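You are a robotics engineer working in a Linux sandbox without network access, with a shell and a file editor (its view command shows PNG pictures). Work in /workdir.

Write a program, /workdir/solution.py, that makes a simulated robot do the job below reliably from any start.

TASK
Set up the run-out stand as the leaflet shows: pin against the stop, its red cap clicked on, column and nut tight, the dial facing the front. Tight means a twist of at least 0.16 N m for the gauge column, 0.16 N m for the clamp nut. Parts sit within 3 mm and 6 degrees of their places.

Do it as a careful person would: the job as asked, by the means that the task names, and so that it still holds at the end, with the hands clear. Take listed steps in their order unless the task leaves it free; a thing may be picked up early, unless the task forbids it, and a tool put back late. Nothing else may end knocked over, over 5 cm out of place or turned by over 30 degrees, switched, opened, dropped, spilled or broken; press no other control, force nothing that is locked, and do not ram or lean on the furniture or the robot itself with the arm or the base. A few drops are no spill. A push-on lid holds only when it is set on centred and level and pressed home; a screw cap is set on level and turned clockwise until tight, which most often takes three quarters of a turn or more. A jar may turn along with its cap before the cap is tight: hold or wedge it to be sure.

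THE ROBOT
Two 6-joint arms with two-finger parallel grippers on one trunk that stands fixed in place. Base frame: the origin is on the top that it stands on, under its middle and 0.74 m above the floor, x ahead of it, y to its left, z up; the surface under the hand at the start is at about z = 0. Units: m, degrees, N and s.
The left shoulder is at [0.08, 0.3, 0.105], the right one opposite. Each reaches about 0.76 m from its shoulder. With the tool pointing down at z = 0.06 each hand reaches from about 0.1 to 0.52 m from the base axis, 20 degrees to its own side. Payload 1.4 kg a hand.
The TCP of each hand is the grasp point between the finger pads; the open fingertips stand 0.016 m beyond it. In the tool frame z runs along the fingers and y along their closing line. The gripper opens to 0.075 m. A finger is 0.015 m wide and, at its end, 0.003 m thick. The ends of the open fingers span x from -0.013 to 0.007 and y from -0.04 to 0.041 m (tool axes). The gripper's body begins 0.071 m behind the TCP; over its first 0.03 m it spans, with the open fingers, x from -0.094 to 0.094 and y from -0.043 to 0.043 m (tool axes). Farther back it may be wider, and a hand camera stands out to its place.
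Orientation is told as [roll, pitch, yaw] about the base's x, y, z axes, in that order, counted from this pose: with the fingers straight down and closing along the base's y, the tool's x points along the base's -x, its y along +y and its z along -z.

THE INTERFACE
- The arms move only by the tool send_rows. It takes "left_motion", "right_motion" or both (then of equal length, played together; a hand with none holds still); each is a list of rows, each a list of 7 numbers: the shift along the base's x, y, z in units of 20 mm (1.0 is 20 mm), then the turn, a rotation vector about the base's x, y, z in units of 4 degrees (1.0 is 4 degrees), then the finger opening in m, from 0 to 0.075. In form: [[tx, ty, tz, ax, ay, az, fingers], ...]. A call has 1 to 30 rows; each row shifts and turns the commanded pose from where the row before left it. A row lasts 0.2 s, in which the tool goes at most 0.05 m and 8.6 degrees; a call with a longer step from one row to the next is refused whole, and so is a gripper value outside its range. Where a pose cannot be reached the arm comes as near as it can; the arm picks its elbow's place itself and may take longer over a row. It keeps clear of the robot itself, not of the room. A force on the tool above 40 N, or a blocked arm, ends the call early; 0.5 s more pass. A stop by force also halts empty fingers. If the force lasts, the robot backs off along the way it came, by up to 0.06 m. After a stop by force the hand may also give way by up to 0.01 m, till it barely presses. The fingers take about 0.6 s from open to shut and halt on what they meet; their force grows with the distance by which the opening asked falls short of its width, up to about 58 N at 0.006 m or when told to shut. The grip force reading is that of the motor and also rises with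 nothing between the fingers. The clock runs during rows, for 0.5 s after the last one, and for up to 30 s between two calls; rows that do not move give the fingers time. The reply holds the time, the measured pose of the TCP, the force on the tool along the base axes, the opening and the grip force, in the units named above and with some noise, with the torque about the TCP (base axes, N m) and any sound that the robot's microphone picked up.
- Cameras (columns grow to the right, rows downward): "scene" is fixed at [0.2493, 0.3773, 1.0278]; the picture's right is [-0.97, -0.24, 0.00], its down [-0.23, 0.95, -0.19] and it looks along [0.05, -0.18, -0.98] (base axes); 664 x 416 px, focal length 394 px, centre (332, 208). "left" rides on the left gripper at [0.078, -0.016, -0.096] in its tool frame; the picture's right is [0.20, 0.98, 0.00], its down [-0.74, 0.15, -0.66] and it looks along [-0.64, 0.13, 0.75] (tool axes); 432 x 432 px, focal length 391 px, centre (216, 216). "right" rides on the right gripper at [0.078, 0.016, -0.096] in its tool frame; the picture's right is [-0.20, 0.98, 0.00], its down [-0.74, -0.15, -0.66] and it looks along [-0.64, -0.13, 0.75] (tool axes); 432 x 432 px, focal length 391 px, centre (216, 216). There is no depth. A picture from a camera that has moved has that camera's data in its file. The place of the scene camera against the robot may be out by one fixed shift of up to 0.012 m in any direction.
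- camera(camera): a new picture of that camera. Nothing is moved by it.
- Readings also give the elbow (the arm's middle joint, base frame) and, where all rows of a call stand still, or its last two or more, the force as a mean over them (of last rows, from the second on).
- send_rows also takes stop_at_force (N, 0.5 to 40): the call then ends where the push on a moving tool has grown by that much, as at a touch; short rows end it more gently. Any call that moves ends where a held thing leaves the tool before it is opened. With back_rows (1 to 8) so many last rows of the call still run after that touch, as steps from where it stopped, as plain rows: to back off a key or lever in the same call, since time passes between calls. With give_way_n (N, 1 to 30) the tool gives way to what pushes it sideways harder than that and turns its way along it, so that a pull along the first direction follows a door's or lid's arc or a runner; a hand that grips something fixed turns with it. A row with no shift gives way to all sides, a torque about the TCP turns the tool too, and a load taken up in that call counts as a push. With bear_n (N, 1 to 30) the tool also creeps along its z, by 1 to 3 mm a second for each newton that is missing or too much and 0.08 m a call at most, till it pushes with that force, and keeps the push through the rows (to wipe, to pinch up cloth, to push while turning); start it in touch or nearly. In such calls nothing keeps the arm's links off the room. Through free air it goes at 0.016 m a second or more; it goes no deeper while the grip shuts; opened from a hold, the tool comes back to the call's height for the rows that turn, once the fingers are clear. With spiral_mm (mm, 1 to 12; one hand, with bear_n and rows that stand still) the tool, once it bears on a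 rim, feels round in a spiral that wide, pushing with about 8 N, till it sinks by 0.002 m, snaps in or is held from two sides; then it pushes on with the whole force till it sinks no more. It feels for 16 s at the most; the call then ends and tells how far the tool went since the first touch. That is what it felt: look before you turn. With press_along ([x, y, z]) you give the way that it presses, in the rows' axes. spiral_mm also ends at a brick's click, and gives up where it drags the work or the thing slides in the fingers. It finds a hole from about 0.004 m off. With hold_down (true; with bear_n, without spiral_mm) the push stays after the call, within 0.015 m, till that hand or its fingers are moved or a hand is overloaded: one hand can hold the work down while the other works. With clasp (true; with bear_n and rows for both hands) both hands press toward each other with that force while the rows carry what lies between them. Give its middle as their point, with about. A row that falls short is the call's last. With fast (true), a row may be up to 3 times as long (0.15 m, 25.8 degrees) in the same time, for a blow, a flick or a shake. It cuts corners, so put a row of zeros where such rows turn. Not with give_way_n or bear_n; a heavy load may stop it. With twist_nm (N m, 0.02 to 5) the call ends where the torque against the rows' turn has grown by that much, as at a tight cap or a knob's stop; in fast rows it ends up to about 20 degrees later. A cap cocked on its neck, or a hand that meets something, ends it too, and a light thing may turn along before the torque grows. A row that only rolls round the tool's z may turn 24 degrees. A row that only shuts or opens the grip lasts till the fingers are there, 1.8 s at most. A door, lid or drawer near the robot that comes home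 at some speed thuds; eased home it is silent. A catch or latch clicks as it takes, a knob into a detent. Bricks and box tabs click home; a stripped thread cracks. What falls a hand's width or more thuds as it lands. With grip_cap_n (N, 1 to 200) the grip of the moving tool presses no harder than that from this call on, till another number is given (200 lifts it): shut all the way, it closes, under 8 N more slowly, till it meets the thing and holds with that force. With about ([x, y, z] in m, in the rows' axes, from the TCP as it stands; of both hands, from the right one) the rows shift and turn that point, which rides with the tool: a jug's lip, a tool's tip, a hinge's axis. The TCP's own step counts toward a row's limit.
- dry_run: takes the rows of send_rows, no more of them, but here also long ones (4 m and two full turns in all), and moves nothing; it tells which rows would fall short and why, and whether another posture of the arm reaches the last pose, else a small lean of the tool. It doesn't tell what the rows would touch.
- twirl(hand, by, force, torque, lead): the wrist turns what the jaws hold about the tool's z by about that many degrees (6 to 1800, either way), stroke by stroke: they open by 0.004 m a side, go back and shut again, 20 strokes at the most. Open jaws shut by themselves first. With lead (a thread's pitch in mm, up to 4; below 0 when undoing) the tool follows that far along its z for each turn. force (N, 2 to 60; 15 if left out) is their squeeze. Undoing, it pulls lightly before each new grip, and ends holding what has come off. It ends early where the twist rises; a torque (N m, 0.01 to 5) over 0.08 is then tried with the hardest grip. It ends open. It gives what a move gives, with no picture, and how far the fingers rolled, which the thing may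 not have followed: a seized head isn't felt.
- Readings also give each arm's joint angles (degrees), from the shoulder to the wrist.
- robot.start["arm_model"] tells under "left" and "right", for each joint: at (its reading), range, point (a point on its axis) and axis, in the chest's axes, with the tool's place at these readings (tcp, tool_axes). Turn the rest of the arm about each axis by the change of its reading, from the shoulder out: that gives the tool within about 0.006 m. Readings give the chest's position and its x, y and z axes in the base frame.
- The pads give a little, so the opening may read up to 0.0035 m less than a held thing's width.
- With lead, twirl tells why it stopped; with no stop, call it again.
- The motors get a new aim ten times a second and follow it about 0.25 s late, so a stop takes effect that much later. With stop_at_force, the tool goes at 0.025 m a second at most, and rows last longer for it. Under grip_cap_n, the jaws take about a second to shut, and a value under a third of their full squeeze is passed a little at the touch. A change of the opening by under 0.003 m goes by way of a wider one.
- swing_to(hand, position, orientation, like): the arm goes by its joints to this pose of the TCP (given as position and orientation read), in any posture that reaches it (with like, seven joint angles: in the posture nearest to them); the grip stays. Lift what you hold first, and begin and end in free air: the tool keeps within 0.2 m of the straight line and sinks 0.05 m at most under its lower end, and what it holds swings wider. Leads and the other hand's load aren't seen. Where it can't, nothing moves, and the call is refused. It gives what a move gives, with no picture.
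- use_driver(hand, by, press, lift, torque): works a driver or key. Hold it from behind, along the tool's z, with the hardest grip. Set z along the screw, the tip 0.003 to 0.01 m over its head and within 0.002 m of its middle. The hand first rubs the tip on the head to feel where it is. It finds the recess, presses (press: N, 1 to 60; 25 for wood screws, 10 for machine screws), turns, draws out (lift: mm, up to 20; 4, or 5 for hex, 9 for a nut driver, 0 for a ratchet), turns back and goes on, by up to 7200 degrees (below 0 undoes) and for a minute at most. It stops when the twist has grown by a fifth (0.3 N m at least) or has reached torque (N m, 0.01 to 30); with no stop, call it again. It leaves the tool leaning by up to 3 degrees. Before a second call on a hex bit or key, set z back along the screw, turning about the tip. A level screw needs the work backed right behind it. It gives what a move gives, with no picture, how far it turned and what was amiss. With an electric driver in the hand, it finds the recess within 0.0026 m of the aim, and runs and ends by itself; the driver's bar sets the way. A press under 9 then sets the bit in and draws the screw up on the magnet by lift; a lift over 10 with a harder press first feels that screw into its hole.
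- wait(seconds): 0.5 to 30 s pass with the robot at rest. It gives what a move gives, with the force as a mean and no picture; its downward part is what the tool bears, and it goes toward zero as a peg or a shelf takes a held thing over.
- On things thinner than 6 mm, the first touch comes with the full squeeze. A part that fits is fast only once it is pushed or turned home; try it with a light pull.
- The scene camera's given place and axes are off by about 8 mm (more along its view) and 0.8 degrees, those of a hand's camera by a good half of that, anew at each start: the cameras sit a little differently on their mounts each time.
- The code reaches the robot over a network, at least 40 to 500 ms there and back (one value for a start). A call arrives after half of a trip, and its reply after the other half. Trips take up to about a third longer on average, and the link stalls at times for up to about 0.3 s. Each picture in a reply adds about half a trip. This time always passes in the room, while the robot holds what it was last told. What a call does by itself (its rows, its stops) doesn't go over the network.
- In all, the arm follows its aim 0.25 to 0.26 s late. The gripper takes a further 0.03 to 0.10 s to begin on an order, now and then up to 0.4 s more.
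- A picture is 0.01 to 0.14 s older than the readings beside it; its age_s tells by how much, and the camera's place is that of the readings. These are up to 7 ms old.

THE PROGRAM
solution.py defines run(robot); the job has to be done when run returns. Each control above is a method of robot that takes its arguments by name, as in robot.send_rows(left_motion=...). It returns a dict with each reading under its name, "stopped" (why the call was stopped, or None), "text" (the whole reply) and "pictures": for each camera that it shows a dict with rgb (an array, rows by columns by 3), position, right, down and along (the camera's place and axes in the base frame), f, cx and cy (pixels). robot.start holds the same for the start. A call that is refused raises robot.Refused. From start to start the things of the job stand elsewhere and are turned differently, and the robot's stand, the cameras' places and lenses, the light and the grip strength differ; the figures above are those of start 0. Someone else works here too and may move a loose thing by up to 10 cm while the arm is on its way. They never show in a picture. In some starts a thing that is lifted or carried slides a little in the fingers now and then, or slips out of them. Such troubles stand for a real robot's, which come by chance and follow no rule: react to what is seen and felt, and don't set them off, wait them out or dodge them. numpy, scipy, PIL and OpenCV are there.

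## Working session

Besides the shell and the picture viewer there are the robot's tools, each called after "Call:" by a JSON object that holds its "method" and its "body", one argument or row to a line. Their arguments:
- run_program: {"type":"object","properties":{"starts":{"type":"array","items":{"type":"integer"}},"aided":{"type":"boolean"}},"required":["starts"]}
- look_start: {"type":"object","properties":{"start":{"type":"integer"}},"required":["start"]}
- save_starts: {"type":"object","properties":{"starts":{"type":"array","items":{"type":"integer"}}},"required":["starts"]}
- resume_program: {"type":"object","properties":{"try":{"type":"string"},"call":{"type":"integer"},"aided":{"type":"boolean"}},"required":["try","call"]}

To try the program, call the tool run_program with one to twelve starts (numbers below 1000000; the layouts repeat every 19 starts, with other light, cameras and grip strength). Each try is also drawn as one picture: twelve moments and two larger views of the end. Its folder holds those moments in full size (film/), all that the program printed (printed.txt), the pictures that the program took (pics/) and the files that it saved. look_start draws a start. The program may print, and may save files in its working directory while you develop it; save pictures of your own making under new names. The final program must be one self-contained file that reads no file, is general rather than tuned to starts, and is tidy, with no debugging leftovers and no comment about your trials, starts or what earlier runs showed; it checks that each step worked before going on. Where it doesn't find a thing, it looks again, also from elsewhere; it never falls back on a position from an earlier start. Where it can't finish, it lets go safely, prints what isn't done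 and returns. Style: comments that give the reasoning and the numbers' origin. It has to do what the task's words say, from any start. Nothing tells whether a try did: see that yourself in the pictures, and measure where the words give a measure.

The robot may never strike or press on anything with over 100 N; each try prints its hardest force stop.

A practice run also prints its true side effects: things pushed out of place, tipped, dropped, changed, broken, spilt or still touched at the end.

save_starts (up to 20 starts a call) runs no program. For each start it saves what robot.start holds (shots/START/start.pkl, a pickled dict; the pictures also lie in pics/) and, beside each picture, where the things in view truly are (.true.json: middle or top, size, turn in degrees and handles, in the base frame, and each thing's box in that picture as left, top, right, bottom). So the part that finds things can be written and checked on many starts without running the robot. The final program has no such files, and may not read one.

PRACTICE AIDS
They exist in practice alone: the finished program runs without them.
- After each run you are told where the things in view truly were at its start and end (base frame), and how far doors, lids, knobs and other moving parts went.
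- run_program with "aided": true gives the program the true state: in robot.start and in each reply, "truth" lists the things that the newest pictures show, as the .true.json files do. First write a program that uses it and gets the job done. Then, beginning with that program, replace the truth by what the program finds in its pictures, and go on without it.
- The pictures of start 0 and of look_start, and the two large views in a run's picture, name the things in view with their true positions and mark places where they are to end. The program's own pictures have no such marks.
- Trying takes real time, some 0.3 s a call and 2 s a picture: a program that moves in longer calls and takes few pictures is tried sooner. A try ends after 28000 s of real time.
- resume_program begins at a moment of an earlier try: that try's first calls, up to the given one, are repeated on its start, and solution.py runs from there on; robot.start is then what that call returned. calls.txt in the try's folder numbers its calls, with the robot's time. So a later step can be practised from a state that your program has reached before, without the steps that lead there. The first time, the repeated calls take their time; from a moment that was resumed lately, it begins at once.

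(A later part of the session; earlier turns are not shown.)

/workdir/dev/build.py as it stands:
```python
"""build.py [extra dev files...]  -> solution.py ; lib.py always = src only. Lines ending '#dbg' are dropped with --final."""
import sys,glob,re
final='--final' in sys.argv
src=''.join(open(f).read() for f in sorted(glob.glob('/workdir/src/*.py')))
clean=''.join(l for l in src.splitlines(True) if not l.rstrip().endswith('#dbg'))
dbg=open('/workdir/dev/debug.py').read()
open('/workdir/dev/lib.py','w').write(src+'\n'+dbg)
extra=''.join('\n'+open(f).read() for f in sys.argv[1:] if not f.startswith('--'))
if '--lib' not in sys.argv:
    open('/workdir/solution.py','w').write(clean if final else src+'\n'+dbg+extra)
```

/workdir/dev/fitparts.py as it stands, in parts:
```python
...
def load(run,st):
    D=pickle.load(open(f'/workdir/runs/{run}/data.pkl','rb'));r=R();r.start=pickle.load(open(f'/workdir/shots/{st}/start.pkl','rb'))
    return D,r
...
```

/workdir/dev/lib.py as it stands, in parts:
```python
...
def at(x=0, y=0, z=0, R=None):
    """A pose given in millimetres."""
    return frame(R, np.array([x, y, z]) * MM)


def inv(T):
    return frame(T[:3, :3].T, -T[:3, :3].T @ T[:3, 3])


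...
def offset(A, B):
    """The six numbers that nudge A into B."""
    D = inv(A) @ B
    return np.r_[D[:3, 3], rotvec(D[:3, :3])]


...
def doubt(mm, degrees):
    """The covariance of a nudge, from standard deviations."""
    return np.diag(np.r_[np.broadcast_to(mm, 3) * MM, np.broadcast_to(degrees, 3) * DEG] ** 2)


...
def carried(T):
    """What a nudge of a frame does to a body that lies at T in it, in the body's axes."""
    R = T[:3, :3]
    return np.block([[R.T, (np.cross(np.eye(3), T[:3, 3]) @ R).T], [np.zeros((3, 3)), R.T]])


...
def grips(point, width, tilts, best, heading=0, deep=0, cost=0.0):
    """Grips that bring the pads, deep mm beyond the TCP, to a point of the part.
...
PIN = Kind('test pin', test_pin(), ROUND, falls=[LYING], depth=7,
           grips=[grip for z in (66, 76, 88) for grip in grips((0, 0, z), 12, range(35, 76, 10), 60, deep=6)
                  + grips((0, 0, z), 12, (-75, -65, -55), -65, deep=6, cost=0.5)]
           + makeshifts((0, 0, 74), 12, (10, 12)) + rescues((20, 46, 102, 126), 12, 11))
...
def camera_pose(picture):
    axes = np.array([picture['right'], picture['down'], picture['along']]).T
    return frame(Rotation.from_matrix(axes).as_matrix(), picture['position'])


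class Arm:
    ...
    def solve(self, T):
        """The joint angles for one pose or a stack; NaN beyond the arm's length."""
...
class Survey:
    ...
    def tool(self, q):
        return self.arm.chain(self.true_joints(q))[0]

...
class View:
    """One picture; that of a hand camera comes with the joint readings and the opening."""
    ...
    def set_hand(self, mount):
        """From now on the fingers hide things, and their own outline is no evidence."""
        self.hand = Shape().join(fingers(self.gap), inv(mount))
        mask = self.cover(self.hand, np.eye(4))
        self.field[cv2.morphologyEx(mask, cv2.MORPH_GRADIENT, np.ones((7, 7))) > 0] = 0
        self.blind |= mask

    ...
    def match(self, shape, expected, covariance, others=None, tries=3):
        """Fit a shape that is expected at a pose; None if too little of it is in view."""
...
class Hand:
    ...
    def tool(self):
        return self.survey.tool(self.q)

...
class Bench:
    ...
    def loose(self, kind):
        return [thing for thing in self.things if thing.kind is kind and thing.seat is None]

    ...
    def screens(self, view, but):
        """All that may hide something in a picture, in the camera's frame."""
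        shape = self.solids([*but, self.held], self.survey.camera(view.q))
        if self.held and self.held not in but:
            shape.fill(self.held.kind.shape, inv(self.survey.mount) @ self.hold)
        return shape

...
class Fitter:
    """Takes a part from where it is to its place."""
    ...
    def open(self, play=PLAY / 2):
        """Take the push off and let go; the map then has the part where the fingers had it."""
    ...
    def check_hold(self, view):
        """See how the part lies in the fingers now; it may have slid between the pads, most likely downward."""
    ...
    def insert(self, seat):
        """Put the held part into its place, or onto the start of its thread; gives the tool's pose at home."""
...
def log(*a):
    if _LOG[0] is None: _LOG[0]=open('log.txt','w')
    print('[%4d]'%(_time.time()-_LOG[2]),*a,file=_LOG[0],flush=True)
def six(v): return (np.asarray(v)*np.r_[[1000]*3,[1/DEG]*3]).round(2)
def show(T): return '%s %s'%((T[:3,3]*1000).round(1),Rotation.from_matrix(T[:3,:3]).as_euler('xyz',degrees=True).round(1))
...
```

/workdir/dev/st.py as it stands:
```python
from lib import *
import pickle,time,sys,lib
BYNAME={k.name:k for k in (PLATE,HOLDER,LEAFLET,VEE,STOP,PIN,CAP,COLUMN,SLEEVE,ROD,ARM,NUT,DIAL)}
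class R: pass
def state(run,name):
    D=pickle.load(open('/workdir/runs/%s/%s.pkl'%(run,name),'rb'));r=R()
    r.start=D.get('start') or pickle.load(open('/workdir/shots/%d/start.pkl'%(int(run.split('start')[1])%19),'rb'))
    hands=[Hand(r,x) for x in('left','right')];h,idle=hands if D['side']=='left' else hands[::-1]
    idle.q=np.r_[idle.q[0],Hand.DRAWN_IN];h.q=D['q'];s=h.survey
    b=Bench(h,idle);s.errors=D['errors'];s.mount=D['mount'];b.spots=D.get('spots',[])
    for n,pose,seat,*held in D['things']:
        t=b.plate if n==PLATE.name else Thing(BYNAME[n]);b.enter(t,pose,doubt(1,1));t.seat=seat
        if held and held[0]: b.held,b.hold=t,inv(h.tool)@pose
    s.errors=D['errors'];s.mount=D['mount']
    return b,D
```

View /workdir/runs/037_start1001/pics/257_left.png

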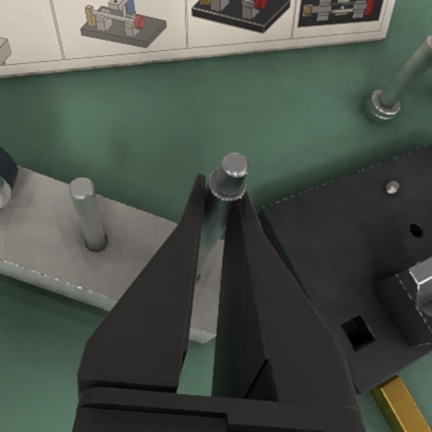

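```bash
cd /workdir && sed -n 130,227p src/b_parts.py; cat runs/037_start1001/pics/257_left.json; cat runs/037_start1001/printed.txt; grep -n "pick test pin" -A12 runs/036_start1001/log.txt | cut -c1-200 | head -30; ls dev | tr '\n' ' '
```

```text
    """Grips from all round, for a part that has fallen over; the nearer to the fingertips, the less sure."""
    return [grips(point, width, [tilt], tilt, heading, deep, cost + deep / 8)[0] for tilt in range(0, 360, step) for deep in deeps]


def rescues(heights, width, deep):
    """Grips toward the ends of a long part, for getting it out of a corner."""
    return [grip for z in heights for grip in grips((0, 0, z), width, (-110, -90, -70, 70, 90, 110), 0, deep=deep, cost=1)]


class Kind:
    """One kind of thing, and how it is handled."""

    def __init__(self, name, shape, folds=1, flips=False, colour=GREY, falls=(), grips=(), depth=0, way=Z):
        self.name, self.shape, self.colour, self.grips = name, shape, colour, grips
        self.depth, self.way = depth * MM, way      # how far it slides home, and from which side of the plate
        points = np.concatenate([*shape.corners, shape.edges[:, :3]])
        self.middle = (points.min(0) + points.max(0)) / 2
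        self.radius = np.linalg.norm(points - self.middle, axis=1).max()
        volumes = [ConvexHull(corners).volume for corners in shape.corners]
        self.balance = np.average([corners.mean(0) for corners in shape.corners], 0, volumes)
        centred = frame(p=self.middle)
        self.turns = np.array([frame(about(Z, 360 * i / folds)) for i in range(folds)])     # that leave it the same
        if flips:
            self.turns = np.r_[self.turns, centred @ frame(about(Y, 180)) @ inv(centred) @ self.turns]

        def stance(R):
            """How it lies, with its middle over the origin, and after how many degrees that looks the same."""
            place = -R @ self.middle * [1, 1, 0] - (points @ R[2]).min() * Z * (R[2, 2] < 1)
            return frame(R, place), 360 / (self.turns[:, :3, :3] @ R[2] @ R[2] > 0.999).sum()

        self.stances, self.leans = [stance(R) for R in (np.eye(3), *falls)], []
        # Propped against something, it may have any side up.
        for tilt, roll in itertools.product(np.arange(22.5, 181, 22.5), sorted(np.arange(0, 360, 22.5), key=lambda a: a % 90)):
            R = about(Y, tilt) @ about(Z, roll)
            if all((self.turns[:, :3, :3] @ R[2] @ pose[2, :3]).max() < np.cos(19 * DEG) for pose, _ in self.stances + self.leans):
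                self.leans.append(stance(R))


WALL = Shape().block((-900, 90, 0), (900, 300, 900))      # in the leaflet's frame: nothing behind it is safe
ROUND = 24
LYING, ON_EDGE, OVER = about(Y, 90), about(X, 90), about(Y, 180)
PLATE = Kind('base plate', base_plate())
HOLDER = Kind('holder', gauge_holder(), 2)
LEAFLET = Kind('leaflet', leaflet())
VEE = Kind('vee block', vee_block(), 2, falls=[LYING, ON_EDGE, OVER], depth=9,
           grips=grips((0, 0, 26), 44, STEEP, 5) + grips((0, 0, 22), 26, STEEP, 5, 90, cost=0.5)
           + makeshifts((0, 0, 22), 44, (3, 8)) + makeshifts((0, 0, 20), 26, (2, 7), 90))
STOP = Kind('end stop', end_stop(), 4, True, BRASS, [LYING], depth=11,
            grips=grips((0, 0, 46), 16, STEEP, 10) + makeshifts((0, 0, 38), 16, (7, 10)) + rescues([54], 16, 8))
PIN = Kind('test pin', test_pin(), ROUND, falls=[LYING], depth=7,
           grips=[grip for z in (66, 76, 88) for grip in grips((0, 0, z), 12, range(35, 76, 10), 60, deep=6)
                  + grips((0, 0, z), 12, (-75, -65, -55), -65, deep=6, cost=0.5)]
           + makeshifts((0, 0, 74), 12, (10, 12)) + rescues((20, 46, 102, 126), 12, 11))
CAP = Kind('red cap', red_cap(), ROUND, colour=RED, falls=[OVER, LYING, about(Y, 128)], depth=12, way=X,
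           grips=grips((0, 0, 11), 36, (0, 20, 30, 35, 40, 50, 60, 70, 80), 70, deep=9)
           + makeshifts((0, 0, 11), 36, (9,)) + makeshifts((0, 0, 6), 36, (9,)))
COLUMN = Kind('gauge column', gauge_column(), ROUND, falls=[about(Y, 94.2)], depth=7,
              grips=grips((0, 0, 62), 16, STEEP, 0) + makeshifts((0, 0, 42), 16, (6, 9)) + rescues((24, 68), 16, 7))
SLEEVE = Kind('height sleeve', height_sleeve(), ROUND, True, BLUE, [LYING], depth=74,
              grips=grips((0, 0, 36), 24, STEEP, 10) + grips((0, 0, 26), 24, STEEP, 10, cost=0.5)
              + makeshifts((0, 0, 32), 24, (4, 8)) + rescues([44], 24, 8))
ROD = Kind('guide rod', guide_rod(), ROUND, True, falls=[LYING], depth=11,
           grips=grips((0, 0, 70), 10, STEEP, 20) + grips((0, 0, 80), 10, STEEP, 20, cost=0.7)
           + makeshifts((0, 0, 62), 10, (11, 13)) + rescues((47, 84), 10, 12))
ARM = Kind('gauge arm', gauge_arm(), 1, True, falls=[LYING], depth=23,
           grips=[grip for heading in (90, -90) for y in (-36, -25, -14, -3, 8, 20, 32)
                  for grip in grips((0, y, 11), 30, range(-30, 41, 10), 0, heading, 8, (y / 20) ** 2)]
           + [grip for heading in (90, -90) for y in (-46, 46) for grip in grips((0, y, 12), 30, range(-50, 51, 10), 0, heading, 10, 6)]
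           + [grip._replace(pose=at(0, 0, 8, LYING) @ grip.pose) for heading in (90, -90)
              for y in (-35, 0, 35) for grip in grips((0, y, 9), 16, (-20, 0, 20, 40), 0, heading, 9, 2 + abs(y) / 20)])
NUT = Kind('clamp nut', clamp_nut(), ROUND, falls=[OVER, LYING, about(Y, 52.5)], depth=7,
           grips=grips((0, 0, 15), 32, range(0, 41, 10), 0, deep=5) + makeshifts((0, 0, 15), 32, (7,)) + makeshifts((0, 0, 12), 32, (11,)))
DIAL = Kind('dial gauge', dial_gauge(), falls=[ON_EDGE, ON_EDGE.T], depth=40,
            grips=grips((0, -2, DIAL_HUB), 56, range(0, 61, 10), 30, 90) + grips((0, 0, 75), 20, range(0, 61, 10), 30, cost=1)
            + grips((0, 0, 75), 20, range(0, 61, 10), 30, 180, cost=1)
            + [grip for heading in (90, -90) for grip in makeshifts((0, 0, DIAL_HUB), 56, (6, 10), heading)])

SCREWED = COLUMN, NUT
SWINGING = ARM, DIAL        # even under a tight nut they have some degrees of play round the column
# Two parts look much the same end for end: the edges that tell, and the turn that takes one way into the other.
TELLTALES = {PIN: (pin_step().fill(PIN.shape, np.eye(4)), at(0, 0, 138.2, OVER)),
             ARM: (arm_holes().fill(ARM.shape, np.eye(4)), frame(about(Z, 180)))}
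HOLES = {PIN: (62, 8), ROD: (8, 18), DIAL: (-62, 6)}      # along the holder, and the height of the hole's floor

# The leaflet's steps, with each part's place on the plate. A 12 mm pin lies 6 * sqrt(2) above the root of a vee.
SEAT = 22.6     # the plate's true top; its edge, which is what shows, is chamfered
PIN_HEIGHT = SEAT + 28 + 8.5
STEPS = [(VEE, at(-DOWELS, PIN_LINE, SEAT)),
         (VEE, at(DOWELS, PIN_LINE, SEAT)),
         (STOP, at(SOCKET, PIN_LINE, SEAT - 11.6)),
         (PIN, at(SOCKET + 8, PIN_LINE, PIN_HEIGHT, LYING)),
         (CAP, at(SOCKET + 8 + 138, PIN_LINE, PIN_HEIGHT, LYING)),
         (COLUMN, at(0, STUD, SEAT)),
         (SLEEVE, at(0, STUD, SEAT + 16.4)),
         (ROD, at(0, ROD_HOLE, SEAT - 11.6)),
         (ARM, at(0, STUD - 38, SEAT + 67)),
         (NUT, at(0, STUD, SEAT + 83)),
         (DIAL, at(0, PIN_LINE, PIN_HEIGHT + 6.4))]
{"position": [0.434, 0.3518, 0.2484], "right": [-0.864, -0.4645, 0.1944], "down": [-0.5032, 0.7833, -0.3649], "along": [0.0171, -0.413, -0.9105], "f": 390.6, "cx": 216.0, "cy": 216.0, "age_s": 0.026}{'time': 365.2, 'left_position': [0.4374, 0.2976, 0.136], 'left_orientation': [1.5, 63.4, 114.2], 'left_contact_force': [-0.4, 0.1, 0.2], 'left_moment': [0.01, 0.02, -0.02], 'left_finger_gap': 0.0113, 'left_grip_force': 54.5, 'left_joint angles': [-26.1, 23.8, 0.0, 103.9, 59.4, 26.8, 82.8], 'left_elbow': [0.1715, 0.3564, 0.3489]}
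{'name': 'stepped test pin', 'centre': [0.437, 0.3, 0.093], 'size': [0.012, 0.012, 0.15], 'yaw': -168.0, 'tilt': 0, 'foot_top_z': [0.018, 0.168]}
{'name': 'turning cap', 'centre': [0.198, 0.064, 0.009], 'size': [0.036, 0.036, 0.017], 'yaw': -150.0, 'tilt': 0, 'foot_top_z': [0.0, 0.017]}
{'name': 'gauge holder', 'centre': [0.497, 0.312, 0.023], 'size': [0.176, 0.054, 0.046], 'yaw': -169.0, 'tilt': 0, 'foot_top_z': [0.0, 0.046]}
152:[ 238]  pick test pin [ 5.4  0.  78.5] [180. -65. 180.] [ 34.  21. 103.  60.  63. -86.]
153-[ 239]   sight holder score 0.71 len 135 [ 2.73 -1.47 -0.97  0.53  0.41  0.52] 68
154-[ 239]   sight test pin score 0.57 len 84 [-1.54  1.14  1.16  0.08 -0.21  0.13] 69
155-[ 243]   gripped 0.0113 54.1 [ 0.37 -1.43  1.22 -0.08  0.11  0.06]
156-[ 244]   drawn 12 [ 0.7  0.2 -2.2] [-0.01  0.03  0.02]
157-[ 245]   drawn 52 [ 0.4  0.2 -2.4] [ 0.06 -0.03  0.02]
158-[ 247]   hold score 0.65 len 85 [-0.95 -0.46  1.1   0.2   0.4   0.14]  tilt 0.9 z 130.6 [(0, 131)] 70
159-[ 255]   hold score 0.69 len 86 [ 0.09  0.08 -0.28  0.   -0.45  0.06]  tilt 89.7 z 77.9 [(89, 77)] 71
160-[ 255]   plate score 0.72 len 297 [ 0.74  0.16 -0.69  0.18  0.26  0.19] 72
161-[ 255]    tempered [ 0.7   0.13 -0.8   0.08  0.19  0.13]
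162-[ 255]   miss [ 3.83 -0.76 -7.56 -0.5  -1.13 -0.05]
163-[ 259]   hold score 0.71 len 87 [-0.27 -0.02 -0.13  0.05 -0.49  0.09]  tilt 90.6 z 70.1 [(90, 69)] 73
164-[ 259]   plate score 0.75 len 306 [ 0.05  0.05 -0.64  0.22  0.31  0.37] 74
arm.py ba.py basefit.py build.py capsum.py data.py debug.py ed.py explore_head.py fing0.py fitparts.py kin.py lg.sh lib.py mc.py mont.py peek.py screwsum.py seed.py sm.py st.py t1.py t10.py t11.py t12.py t13.py t14.py t15.py t16.py t17.py t18.py t19.py t2.py t20.py t21.py t22.py t23.py t24.py t25.py t26.py t27.py t28.py t29.py t3.py t30.py t31.py t32.py t33.py t34.py t35.py t36.py t37.py t38.py t39.py t4.py t40.py t41.py t42.py t43.py t44.py t45.py t46.py t47.py t48.py t49.py t5.py t50.py t51.py t52.py t53.py t54.py t55.py t56.py t57.py t58.py t59.py t6.py t60.py t61.py t62.py t63.py t64.py t65.py t66.py t7.py t70.py t71.py t72.py t73.py t8.py t9.py vis.py x1.py x2.py x3.py x4.py x5.py x6.py x_drop.py x_keep.py 
```

```bash
cd /workdir && python dev/build.py --lib && cat > dev/t74.py <<'EOF'
import sys; sys.path.insert(0,'/workdir/dev')
from st import *
import json
from PIL import Image
b,D=state('036_start1001','state_03_0')
h=b.hand
p=json.load(open('/workdir/runs/037_start1001/pics/257_left.json')); p['rgb']=np.array(Image.open('/workdir/runs/037_start1001/pics/257_left.png').convert('RGB'))
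h.read=camera_pose(p)@inv(h.nominal); h.q=h.arm.solve(h.read); h.gap=0.0113
v=View(p,h.q,h.gap); v.set_hand(h.survey.mount)
pin=b.loose(PIN)[0]
f=Fitter(b)
g=grips((0,0,76),12,[65],60,deep=6)[0]
b.held=pin; b.hold=f.first_hold=inv(g.pose)
print(show(h.tool@b.hold))
exp=inv(h.survey.mount)@b.hold
hold=b.hold
for run in range(-66,40,6):
    spread = carried(hold) @ doubt([3.5, 0.4, 3.5], [0.7, 4, 0.7]) @ carried(hold).T
    m=v.match(PIN.shape,exp@at(0,0,run),spread,b.screens(v,[pin]),5)
    print(run, m and ('%.2f %d'%(m.score,m.length), six(offset(exp,m.pose))))
f.check_hold(v)
print(six(offset(hold,b.hold)))
EOF
cd tmp; python ../dev/t74.py
```

```text
[469.3 241.4 184.3] [179.2  50.6 -66.7]
-66 ('0.24 68', array([  2.43,   0.28, -66.65,   0.33,  -1.45,  -0.05]))
-60 ('0.26 69', array([ -1.23,   0.8 , -57.64,   0.4 ,  -2.45,   0.08]))
-54 ('0.26 69', array([  4.65,  -0.89, -52.4 ,  -0.57,  -3.77,  -0.04]))
-48 ('0.26 71', array([  0.4 ,   0.14, -52.65,  -0.14,  -2.49,   0.09]))
-42 ('0.26 70', array([  4.36,  -1.  , -34.71,  -0.99,  -6.1 ,   0.07]))
-36 ('0.28 75', array([  9.63,  -0.89, -31.96,  -0.83,  -9.58,   0.05]))
-30 ('0.17 60', array([  6.33,  -0.81, -27.63,  -0.72,  -7.67,   0.06]))
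-24 ('0.23 71', array([  5.87,  -1.35, -20.07,  -1.39,  -8.78,   0.12]))
-18 ('0.19 68', array([ -1.85,   1.53, -14.79,   0.72,  -3.02,   0.17]))
-12 ('0.19 66', array([ -3.18,   0.4 , -13.34,  -0.04,  -1.15,   0.13]))
-6 ('0.17 65', array([ -5.92,   0.22, -12.16,  -0.25,   0.74,   0.17]))
0 ('0.13 55', array([-9.09,  1.06,  1.07,  0.42,  2.28,  0.15]))
6 ('0.13 55', array([-7.99,  0.74,  6.09,  0.24,  2.  ,  0.12]))
12 ('0.20 51', array([ 0.42, -0.04, 18.97, -0.22, -2.44,  0.07]))
18 ('0.18 52', array([-0.73, -0.33, 19.15, -0.39, -1.72,  0.06]))
24 ('0.18 52', array([-2.94,  1.13, 25.58,  0.53, -0.37,  0.12]))
30 ('0.18 53', array([-10.37,   0.64,  25.42,   0.14,   3.48,   0.13]))
36 ('0.13 44', array([-4.32,  1.02, 34.82,  0.39, -0.14,  0.14]))Traceback (most recent call last):
  File "/workdir/tmp/../dev/t74.py", line 21, in <module>
    f.check_hold(v)
    ~~~~~~~~~~~~^^^
  File "/workdir/dev/lib.py", line 2193, in check_hold
    self.hand.grip(0)       # a new reading of the opening tells whether it is gone
    ~~~~~~~~~~~~~~^^^
  File "/workdir/dev/lib.py", line 984, in grip
    self.send([self.aim] * 2, **options)
    ~~~~~~~~~^^^^^^^^^^^^^^^^^^^^^^^^^^^
  File "/workdir/dev/lib.py", line 945, in send
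    self.note(self.robot.send_rows(**{self.side + '_motion': rows[first:first + 30]}, **options))
              ^^^^^^^^^^^^^^^^^^^^
AttributeError: 'R' object has no attribute 'send_rows'
```

```bash
cd /workdir && sed -i 's/\[65\],60/[-65],60/' dev/t74.py && cd tmp; python ../dev/t74.py 2>&1 | tail -28
```

```text
[444.2 295.4  60.1] [  0.5  -0.6 113.9]
-66 ('0.51 48', array([  6.68,  -0.92, -57.64,  -1.13,  -5.83,  -0.14]))
-60 ('0.63 60', array([  2.14,  -0.46, -52.66,  -0.67,  -2.4 ,  -0.11]))
-54 ('0.66 59', array([  2.56,  -0.53, -50.47,  -0.56,  -2.08,  -0.06]))
-48 ('0.69 61', array([  1.77,  -0.32, -47.22,  -0.27,  -1.05,  -0.01]))
-42 ('0.72 61', array([  1.11,  -0.18, -44.5 ,  -0.03,  -0.2 ,   0.04]))
-36 ('0.69 60', array([  0.59,   0.07, -41.69,   0.26,   0.61,   0.09]))
-30 ('0.60 62', array([ -0.56,   0.46, -38.51,   0.62,   1.71,   0.13]))
-24 ('0.37 65', array([ -1.54,   0.76, -33.98,   0.89,   2.55,   0.17]))
-18 ('0.20 66', array([ -5.41,   0.1 , -19.27,   0.08,   6.02,   0.  ]))
-12 ('0.15 74', array([ -1.49,   0.7 , -15.45,   0.61,   1.77,   0.05]))
-6 ('0.19 91', array([-2.52,  1.48, -0.31,  1.02,  0.39, -0.05]))
0 ('0.20 91', array([-2.52,  1.42,  1.33,  1.1 ,  1.04,  0.02]))
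6 ('0.26 73', array([ 3.55,  0.35,  6.66,  0.33, -7.03,  0.04]))
12 ('0.26 75', array([ 1.05, -0.09, 11.73, -0.12, -0.84, -0.02]))
18 ('0.30 60', array([ 1.89, -0.89, 21.25, -0.82, -0.41, -0.06]))
24 ('0.29 59', array([ 1.09, -0.45, 22.31, -0.33,  0.39, -0.  ]))
30 ('0.23 57', array([ 0.68, -0.46, 29.74, -0.51,  4.53, -0.07]))
36 ('0.21 48', array([ 3.81, -1.54, 33.57, -1.04, -1.72,  0.02]))
[ 2.02 -0.91 19.99 -1.04 -1.12 -0.1 ]
```

```bash
cd /workdir && python - <<'EOF'
import glob,re
import numpy as np
rows=[]
for f in sorted(glob.glob('runs/03[0-6]_start*/log.txt')):
    L=open(f).read().split('\n')
    kind=None
    for i,l in enumerate(L):
        m=re.search(r'STEP (\d+)',l)
        if m: kind=m.group(1)
        if ' strokes ' in l:
            s=[x for x in L[i+1:i+8] if '  stroke ' in x][:2]
            nxt=[x for x in L[i+1:i+12] if 'closed on' in x or 'STEP' in x or 'slipped' in x]
            bad=[x for x in nxt if 'closed on' in x or 'slipped' in x]
            g=lambda x: re.sub(r'\s+',' ',x.split('turned')[1])
            print(f[5:-8].replace('start',''),kind,l.split('strokes')[1],'|',s and g(s[0])[:95],'BAD' if bad else '')
EOF
```

```text
030_1 5  162 42 level 2.5 |  161 [ 0.9 -0.2 2. ] [ 0.4 0.3 -160.7] [-0.4 -0.2 10.2] [-0.11 0.14 0.05] 
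030_1 9  192 12 level 3.5 |  190 [1.4 0.5 2.3] [ 0.8 0.5 169.6] [-2.2 -0.2 6.3] [-0.39 -0.26 0.06] 
030_11 5  168 36 level 2.8 |  167 [ 0.3 -1.3 1.7] [ 0.9 0.6 -166.9] [-0.1 -2.3 10. ] [0.14 0.13 0.04] 
030_11 9  204 0 level 3.8 |  202 [ 1. -0.1 3.5] [ 0.4 0.4 157.7] [-1. 0.1 10.2] [-0.32 -0.18 0. ] 
030_15 5  174 30 level 3.7 |  173 [-0.2 -1.6 3.3] [ 0.8 0.3 -172.6] [ 3.5 1.1 10.9] [-0.36 0.42 0. ] 
030_15 9  126 78 level 4.7 |  125 [ 1.7 -0.6 3.6] [ 1. 0.3 -124.6] [-0.4 0.4 2.6] [-0.34 -0.01 0.01] 
030_17 5  168 36 level 3.7 |  166 [-1.3 -1.3 2.4] [ 0.3 -0.5 -166.2] [-0.3 -1.1 1.6] [0.18 0.23 0.05] 
030_17 9  24 18 level 5.6 |  23 [0.8 0.2 5.2] [ -0.2 -0.6 -22.9] [-1. -1.4 5.1] [0.07 0.07 0.06] 
030_18 5  174 30 level 2.7 |  173 [2.2 0.3 1.9] [ 0.3 0.8 -173. ] [-0.7 0. 7.7] [-0.11 0.07 0.02] 
030_18 9  168 36 level 3.8 |  167 [0.4 0.1 3.4] [ 0.3 0.5 -166.6] [ 1.3 -0.1 7.3] [-0.21 0.16 0.04] 
030_5 5  168 36 level 3.7 |  167 [ 1.3 -0.6 2.8] [ 0.5 0.5 -167. ] [ 0.1 -0.8 6.9] [ 0.1 -0.04 0.05] 
030_5 9  174 30 level 5.7 |  173 [ 0.8 -0.3 4.7] [ 0.1 0.2 -172.5] [-1.9 2.3 4.9] [-0.37 -0.19 0.08] 
030_7 5  168 36 level 3.8 |  167 [ 0. -0.3 3.2] [ 0.5 -0.1 -166.7] [2.5 0.1 4.6] [-0.06 0.08 0.03] 
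030_7 9  132 30 level 6.0 |  130 [ 0.3 -0.2 5.5] [ -0.1 -0.4 -130.2] [0.8 0.5 6.1] [0.18 0.3 0.05] 
030_8 5  162 42 level 2.9 |  161 [ 1.4 -0.5 1.7] [ 0.6 0.6 -160.9] [ 0. -0.5 7.1] [-0.12 0.19 0.05] 
030_8 9  138 66 level 5.4 |  137 [ 0.5 -0.8 4.6] [ 0.6 -0.2 -137.2] [-0.5 1.1 5.4] [-0.06 0.17 0.04] 
031_19 5  204 0 level 4.4 |  203 [-0.9 -1.6 4.2] [ 0.8 0.3 157.1] [ 0. -1.2 7.9] [0.07 0.33 0.03] 
031_19 9  120 48 level 4.6 |  119 [ 1. -0.1 4.2] [ 0.6 0.2 -118.7] [ 2.4 -2.9 13.2] [ 0.2 0.56 -0.02] 
031_20 5  162 42 level 2.7 |  161 [-0.5 -0.3 1.9] [ 0.4 0.3 -160.9] [-0.6 -0.5 8.4] [-0.01 0.14 0.03] 
031_20 9  180 24 level 3.8 |  179 [-1. -0.4 2.4] [ 0.8 -0.1 -178.6] [-0.6 0.6 8.2] [-0.25 0.08 0.03] 
031_21 5  168 36 level 2.9 |  167 [-0.5 -0.8 1.8] [ 0.3 -0.1 -166.7] [0.3 0.2 5.3] [-0.02 -0.04 0.04] 
031_21 9  48 114 level 4.4 |  47 [ 1.4 -1.3 4.2] [ 0. -1. -46.6] [ 2.9 0.3 10. ] [-0.22 0.57 0.04] 
031_23 5  168 36 level 2.3 |  166 [-1.1 -1. 1.9] [ 0.6 -0.4 -166.3] [0.7 0.1 6.1] [-0.11 0.2 0.04] 
031_23 9  180 24 level 4.3 |  178 [1.2 0.3 3.6] [ 0.2 0.2 -178.1] [-2.6 2.5 8.6] [-0.42 -0.24 0.05] 
031_25 5  162 42 level 2.3 |  161 [ 0.5 -0.8 1.7] [ 0.5 0.3 -160.6] [-2. -2.1 8.1] [-0.01 -0.2 0.02] 
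031_25 9  174 30 level 5.6 |  172 [0.6 0.4 4.6] [ 0.6 0.3 -172.4] [-1. 0.2 5. ] [-0.26 0.02 0.06] 
031_26 5  168 36 level 3.1 |  167 [-0.7 -0.2 2.7] [ 0.2 -0.1 -167.3] [ 2.7 -2.6 4.7] [-0.09 0.21 0.01] 
031_26 9  72 30 level 4.8 |  70 [ 0.8 -1.1 4.9] [ 0.3 -0.5 -69.7] [ 0.7 -0.1 2.9] [0.1 0.65 0.05] 
031_30 5  168 36 level 0.8 |  167 [ 0.5 -0.8 0.3] [ 0.5 0.2 -166.6] [-0.2 0.6 2.2] [-0.05 0.05 0.02] 
031_30 9  204 0 level 3.1 |  202 [ 0.9 -0.3 2.3] [ 0.7 0.6 157.7] [-1.2 -0.4 7.6] [-0.42 -0.26 0.08] 
031_32 5  162 42 level 4.2 |  160 [ 0.4 -0.7 3.9] [ 0.6 0.4 -160.3] [ 2.5 -1.7 9.6] [0.12 0.43 0.01] 
031_32 9  168 30 level 3.8 |  167 [-1.9 -0. 3.5] [ -0.1 -0.5 -166.7] [-0.9 -2.4 7.6] [0.38 0.37 0.02] 
031_35 5  168 36 level 5.6 |  167 [ 0.9 -0.4 4.8] [ 1.2 0.5 -166.9] [ 2.4 -1.7 7.1] [0.21 0.37 0.05] 
031_35 9  168 36 level 4.1 |  166 [-0.4 -0.6 3.6] [ 0.8 0.1 -166.4] [ 0.5 -0.9 10.4] [-0.16 0.21 0.04] 
031_5 5  168 36 level 3.0 |  167 [ 1.7 -0.5 2.2] [ 0.7 0.7 -166.8] [-2.2 -0.1 10.1] [0. 0.06 0.07] 
031_5 9  174 30 level 4.7 |  172 [1.4 0.8 4. ] [ 0.6 0.6 -172.3] [0.6 0.6 8. ] [-0.11 0.12 0.01] 
032_22 5  162 42 level 4.8 |  161 [0.4 0.2 4.3] [ -0. 0. -161.1] [ 0. -0.5 5. ] [0.04 0.25 0.03] 
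032_22 9  108 48 level 4.4 |  106 [-0.2 -0.7 3.7] [ 0.3 -0.7 -106.5] [-0.9 1.9 9.2] [-0.32 0.1 0.06] 
032_24 5  168 36 level 3.4 |  167 [ 2.1 -0.7 2.9] [ 0.7 0.7 -167.1] [-2.7 -0.6 10.1] [-0.13 -0.09 0. ] 
032_24 9  96 108 level 5.2 |  94 [ 1.5 -0.1 4.3] [ 0.4 0.1 -94.4] [ 0.5 -0.6 8.3] [-0.11 0.17 0.03] 
032_27 5  162 42 level 3.9 |  161 [ 0.1 -2.2 3.2] [ 0.8 0. -160.9] [-1.6 -2.8 9.8] [0.03 0.13 0.05] 
032_27 9  174 30 level 5.2 |  173 [-0.3 -0.3 4.5] [ 0.5 0.2 -173.1] [-0.7 0.5 11.8] [-0.23 0.19 0.05] 
032_28 5  180 24 level 4.0 |  178 [ 2.5 -1. 3.4] [ 0.6 0.5 -178.1] [-1.1 -0.3 5.3] [-0.19 -0.16 0.01] 
032_28 9  126 78 level 4.8 |  124 [1.2 0.5 4. ] [ 0.4 0.2 -124.4] [ 2.7 0.6 12.7] [-0.12 0.39 0.07] 
032_29 5  174 30 level 4.5 |  172 [-0.6 3.2 4.3] [ -0.3 0.2 -172.4] [-2.1 -1.4 3.6] [ 0.03 -0.02 0.05] BAD
032_29 5  162 42 level 4.0 |  161 [0. 0.1 1.6] [ 0.2 0.3 -160.6] [ 2.2 -0.2 6.4] [-0.11 -0.05 0.05] 
032_29 9  90 42 level 5.8 |  88 [ 1.3 -0.4 5.9] [ -0. -0.7 -87.8] [0.9 1.2 5.3] [-0.42 0.53 0.09] 
032_31 5  162 42 level 3.6 |  161 [ 2.9 -0.3 3.5] [ 0.6 1. -160.5] [-0.9 -0.4 9.4] [-0.15 0.1 0.03] 
032_31 9  204 0 level 3.6 |  202 [ 1.4 -1.1 3.3] [ 1.1 0.7 157.8] [-2. 0.2 6.3] [-0.49 -0.07 0.08] 
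032_33 5  174 30 level 3.7 |  172 [ 0.3 -0.1 3.3] [ 0.3 -0.1 -172. ] [ 0.3 -0.8 6.2] [-0.07 0.42 0.02] 
032_33 9  162 42 level 4.6 |  160 [ 2.4 -0.3 4. ] [ 0.4 0.4 -160. ] [-1.2 1.1 9.3] [-0.33 -0.5 0.03] 
032_34 5  174 30 level 5.1 |  173 [0.9 2.7 3. ] [ -0.3 0.5 -172.6] [1.7 0.9 8.9] [-0.28 0.04 0.03] 
032_34 9  138 66 level 5.6 |  136 [0.6 0.7 4.4] [ 0.5 0.2 -136.1] [1.2 1.1 4.9] [-0.51 0.68 0.03] 
032_36 5  168 36 level 3.7 |  166 [-0.7 -1.2 3. ] [ 0.5 -0. -166.3] [-1.6 -0.4 2.5] [0.25 0.22 0.03] 
032_36 9  144 18 level 6.0 |  142 [ 1. -0. 5.3] [ -0.2 0. -142.4] [-0.9 0.2 5.9] [0.15 0.06 0.04] 
032_37 5  174 30 level 2.6 |  173 [ 0.9 -0.7 2. ] [ 0.4 -0. -172.8] [-1.1 -1.3 6.7] [-0.01 -0.11 0.03] 
032_38 5  204 0 level 3.4 |  203 [-2.3 0.1 2.6] [ 0.2 -0.1 157.5] [0.1 0.9 3. ] [-0.17 0.08 0.04] 
032_38 9  48 96 level 5.7 |  46 [-0.3 -0.6 5.4] [ -0.1 -0.5 -46.2] [1.8 2.4 9.6] [-0.35 0.73 0.02] 
032_39 5  162 42 level 3.0 |  160 [0.7 0. 1.7] [ 0.6 0.3 -160.5] [-2. -2.1 10.1] [-0.02 0.17 0.04] 
032_39 9  192 12 level 5.2 |  190 [ 0.9 -0. 4.2] [ 0.5 0.5 169.7] [ 0. -0.8 4.5] [-0.26 -0.12 0.07] 
033_37 5  174 30 level 2.1 |  173 [0.7 0.2 0.5] [ 0.2 0.4 -172.8] [-3.2 -1.6 9.7] [-0.09 -0.17 0.02] 
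033_37 9  168 36 level 4.7 |  167 [1. 0.8 3.7] [ 0.9 0.3 -166.7] [0.6 0.2 5.4] [-0.05 0.21 0.05] 
033_40 5  168 36 level 2.8 |  167 [ 1.4 -0.7 1.7] [ 0.7 0.1 -167.2] [-0.8 -2.1 8. ] [0.2 0.01 0.01] 
033_40 9  48 114 level 4.4 |  47 [ 1.1 -0.6 3.9] [ 0.2 -0.7 -46.8] [ 0.5 0. 10.3] [-0.11 0.19 0.06] 
033_41 5  162 42 level 4.0 |  160 [-1.3 -1.3 3.4] [ 0.5 -0.5 -160.4] [ 2.3 -1.9 8.8] [0.19 0.43 0.01] 
033_41 9  180 24 level 4.6 |  179 [-0. 0.3 3.8] [ 0.4 0. -179.1] [ 1.3 -1.1 9.9] [-0.18 0.2 0.08] 
033_42 5  168 36 level 3.9 |  167 [-0. -0.4 3.1] [ 0.7 0.3 -166.6] [-0.5 -0.9 5.9] [0.11 0.26 0.01] 
033_42 9  204 0 level 5.0 |  202 [ 0.5 -1.3 4.1] [ 0.7 0.5 158.1] [-0.6 0.3 6.1] [-0.34 -0.18 0.02] 
033_43 5  168 36 level 2.9 |  167 [ 2.1 -1.5 2.7] [ 0.8 0.5 -166.6] [-3. -1.9 7. ] [-0.07 -0.19 0.02] 
033_43 9  174 30 level 5.2 |  173 [0.7 0.9 4.5] [ 0.2 0.1 -172.6] [2.4 0. 8.3] [-0.13 0.27 0.06] 
033_44 5  180 24 level 4.1 |  179 [ 1.7 -0.7 3.3] [ 0.8 0.5 -178.6] [-0.5 -1.5 7. ] [0.02 0.11 0.03] 
033_44 9  114 90 level 4.1 |  113 [0.6 1.1 3.9] [ 0.3 0.7 -112.5] [-0.1 1.7 7. ] [-0.21 0.05 0.09] 
033_45 5  168 36 level 2.7 |  167 [-1.5 -0.9 2.4] [ 0.2 -0.4 -166.8] [-1.6 1. 0.3] [-0.17 0.05 0.03] 
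033_45 9  18 36 level 5.2 |  17 [0.2 0.2 5. ] [ -0.3 -0.7 -17. ] [-1.1 -0.5 11.2] [0.12 0.18 0.05] 
033_46 5  162 42 level 3.8 |  161 [ 2.9 -0.1 2.8] [ 0.6 1.4 -160.7] [-1.3 0.6 6.4] [-0.13 -0.03 0.04] 
033_46 9  156 48 level 4.8 |  155 [0.4 0.5 4.2] [ 0.5 0.5 -154.6] [ 0.6 -0.1 7.9] [-0.18 0.16 0.05] 
033_47 5  174 30 level 4.5 |  172 [ 0.9 -1.4 3.6] [ 0.7 0.3 -172.2] [-0.7 -0.4 8.4] [-0.19 0.05 0.06] 
033_47 9  108 30 level 5.6 |  107 [0.2 0.2 5. ] [ 0.5 -0.2 -106.8] [3.1 2.3 9.8] [-0.47 0.39 0.06] 
033_49 5  168 36 level 3.0 |  166 [ 0.9 -0.3 2.6] [ 0.3 0.3 -166.4] [-3.1 -1.7 6.3] [-0.05 -0.21 0. ] 
033_49 9  198 6 level 4.7 |  197 [ 0.2 -0.1 3.4] [ 0.6 0.1 163. ] [-1.9 -1.2 11.5] [-0.1 0.07 0.04] 
033_49 9  120 84 level -1.9 |  118 [-1.6 -0.4 -2.6] [ 0.1 -0.1 -118.3] [-0.2 0.2 8.7] [-0.28 -0.01 0.08] 
033_56 5  174 30 level 3.8 |  172 [ 1. -0. 3.] [ 0.3 0.4 -172.2] [-1.5 -0.6 6.5] [-0.08 -0.22 0.05] 
033_56 9  168 36 level 5.2 |  167 [1. 0.4 4.7] [ 0.4 0.4 -166.7] [1.3 1.3 5.4] [-0.27 0.15 0.03] 
033_75 5  174 30 level 3.1 |  173 [ 0.9 -0.4 2.4] [ 0.5 0.3 -172.8] [-1.9 -0.8 4.8] [-0.09 -0.17 0.04] 
033_75 9  168 36 level 4.5 |  166 [ 0.2 -0.2 3.8] [ 0. 0.1 -166.3] [-1.7 1.1 6.3] [-0.29 0.06 0.04] 
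034_48 5  168 36 level 4.6 |  166 [0.2 0.2 3.7] [ 0.1 0. -166.3] [-0.5 -1.6 0.3] [-0.13 0.35 0.07] 
034_48 9  84 42 level 6.3 |  82 [ 0.3 -0.7 6.2] [ -0.3 -0.3 -82.1] [-0.5 0.4 4.5] [-0.32 0.37 0.02] 
034_50 5  162 42 level 3.2 |  160 [ 1.2 -0.5 3.1] [ 0.4 0.7 -160.4] [-0.4 0.5 8.2] [-0.11 0.06 0.04] 
034_50 9  204 0 level 4.0 |  202 [ 0.6 -0.2 2.9] [ 0.7 0.1 158.1] [-0.9 1.6 6.5] [-0.3 -0.13 0.02] 
034_51 5  162 42 level 5.8 |  161 [ 0.4 -0.4 5.5] [ 0.2 0.1 -160.7] [ 1.9 -1.3 8.4] [0.14 0.31 0.06] 
034_51 9  162 24 level 5.2 |  160 [-0.7 -0.2 5. ] [ 0.2 -0.3 -160.1] [ 0.9 -1. 4.5] [0.15 0.48 0.01] 
034_52 5  174 30 level 3.3 |  173 [1.5 1.6 2.6] [ -0.5 0.5 -172.7] [-2.9 -0.2 2.1] [ 0.14 -0.15 0.03] 
034_52 9  150 54 level 4.6 |  149 [ 0.2 -0.1 4.1] [ 0.5 0.1 -148.6] [-0.5 0.7 1.9] [-0.26 -0.04 0.05] 
034_53 5  174 30 level 4.2 |  173 [0.9 0.6 3.2] [ 0.3 0.4 -172.7] [ 1.3 -0.2 6.2] [-0.19 0. 0.04] 
034_53 9  132 72 level 5.4 |  130 [0.8 0.2 4.3] [ 0.5 0.2 -130.2] [-0.1 1.4 8.9] [-0.25 -0.31 0.05] 
034_54 5  168 36 level 7.4 |  167 [-3.8 -2.6 7.1] [ 0.4 -0.8 -167.4] [ 0.1 -1.1 8.7] [-0.09 0.04 0.05] BAD
034_54 5  174 30 level 4.2 |  173 [ 0. -1.9 3.4] [ 0.8 -0.1 -172.7] [ 0.1 -1.2 5.7] [0.05 0.05 0.03] 
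034_54 9  168 36 level 7.5 |  167 [1.8 0. 6.8] [ 0.3 0.4 -166.6] [-0.1 1.7 6. ] [-0.25 0.14 0.04] 
034_55 5  168 36 level 3.7 |  166 [-1.4 -0.4 3.2] [ 0.2 -0.7 -166.4] [-0.1 -0.9 2.5] [0.25 0.46 0.05] 
034_55 9  138 18 level 5.8 |  136 [ 0.5 -0.3 5. ] [ 0. -0.3 -136.1] [0.5 0.2 5.2] [0.24 0.54 0.02] 
034_57 5  204 0 level 5.6 |  203 [ 1.7 -1.6 4.7] [ 0.3 0.7 157.4] [0.5 1.2 4.7] [0. 0.02 0.04] 
034_57 9  150 54 level 4.0 |  148 [0.8 0.3 3.5] [ 0.5 0. -148.2] [ 1.1 -0.3 7.7] [-0.06 0.43 0.04] 
034_58 5  162 42 level 1.9 |  161 [-1.8 -1.6 1. ] [ 0.6 -0.7 -160.7] [-2. -0.2 11.3] [0.08 0.11 0.03] 
034_58 9  204 0 level 5.3 |  202 [1.7 0.4 4.4] [ 0.7 0.7 157.6] [0.1 1.4 6.7] [-0.34 -0.05 0.04] 
034_64 5  168 36 level 4.0 |  167 [1.5 0.1 3.4] [ 0.2 0.9 -166.6] [ 1. -0.1 6.9] [-0.15 0.11 0.04] 
034_64 9  132 36 level 5.6 |  131 [ 0.4 -0.5 5. ] [ 0.2 -0.2 -131. ] [-1. -0.5 3.2] [0.31 0.09 0.04] 
034_68 5  168 36 level 2.9 |  167 [ 0.9 -0.3 2.2] [ 0.5 0.3 -167.1] [-0.5 -1.5 8.5] [0.07 0.16 0.01] 
034_68 9  204 0 level 4.0 |  202 [-0.1 0.3 2.9] [ 0.6 0.3 157.5] [-0.2 0.3 10.6] [-0.29 0.05 0.01] 
034_94 5  174 30 level 2.4 |  173 [ 1.3 -1.1 1.8] [ 0.5 0.7 -172.6] [-1.7 -0.5 8.6] [-0.2 0.08 0.04] 
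034_94 9  168 36 level 4.7 |  167 [-0.2 -0.7 4.3] [ 0.5 0.3 -166.6] [2.3 0.3 6.8] [-0.19 0.12 0.03] 
036_1000 5  162 42 level 7.1 |  161 [-0.8 1.6 4.7] [ -0.1 -0. -161. ] [ 1.2 -1.1 1.7] [ 0.05 -0.02 0.04] BAD
036_1000 5  180 24 level 3.3 |  179 [ 0.8 -2. 2.4] [ 0.8 0.2 -179. ] [-0.8 0.2 7.6] [-0.01 0.02 0.05] 
036_1000 9  204 0 level 3.1 |  202 [-0.8 -0.4 1.9] [ 0.8 -0.2 157.8] [-3. -0.2 10.6] [-0.19 -0.09 0.03] 
036_1001 5  186 18 level 5.6 |  185 [ 1.3 -1.9 5.1] [ 0.6 0.4 174.6] [ 1.9 -0.4 3.7] [0.13 0.03 0.04] 
036_1001 9  162 30 level 4.8 |  161 [-0.2 -0.4 3.8] [ -0.4 0.2 -160.6] [-1.5 1. 6.1] [-0.02 -0.27 0.05] 
036_1008 5  162 42 level 3.9 |  161 [-0.4 -0.2 3.1] [ 0.4 0. -160.5] [-1.5 -2.3 9.8] [0.08 0.07 0.05] 
036_1008 9  192 12 level 3.7 |  191 [ 6.7 -1.2 4. ] [ 0.6 2.2 169.3] [-0.3 -0.5 11.6] [-0.01 0.12 0.08] BAD
036_1008 9  192 12 level 4.7 |  190 [ 1.2 -0.9 3.4] [ 0.6 0.2 169.7] [-4. 0.3 8. ] [-0.53 -0.37 0.03] 
```

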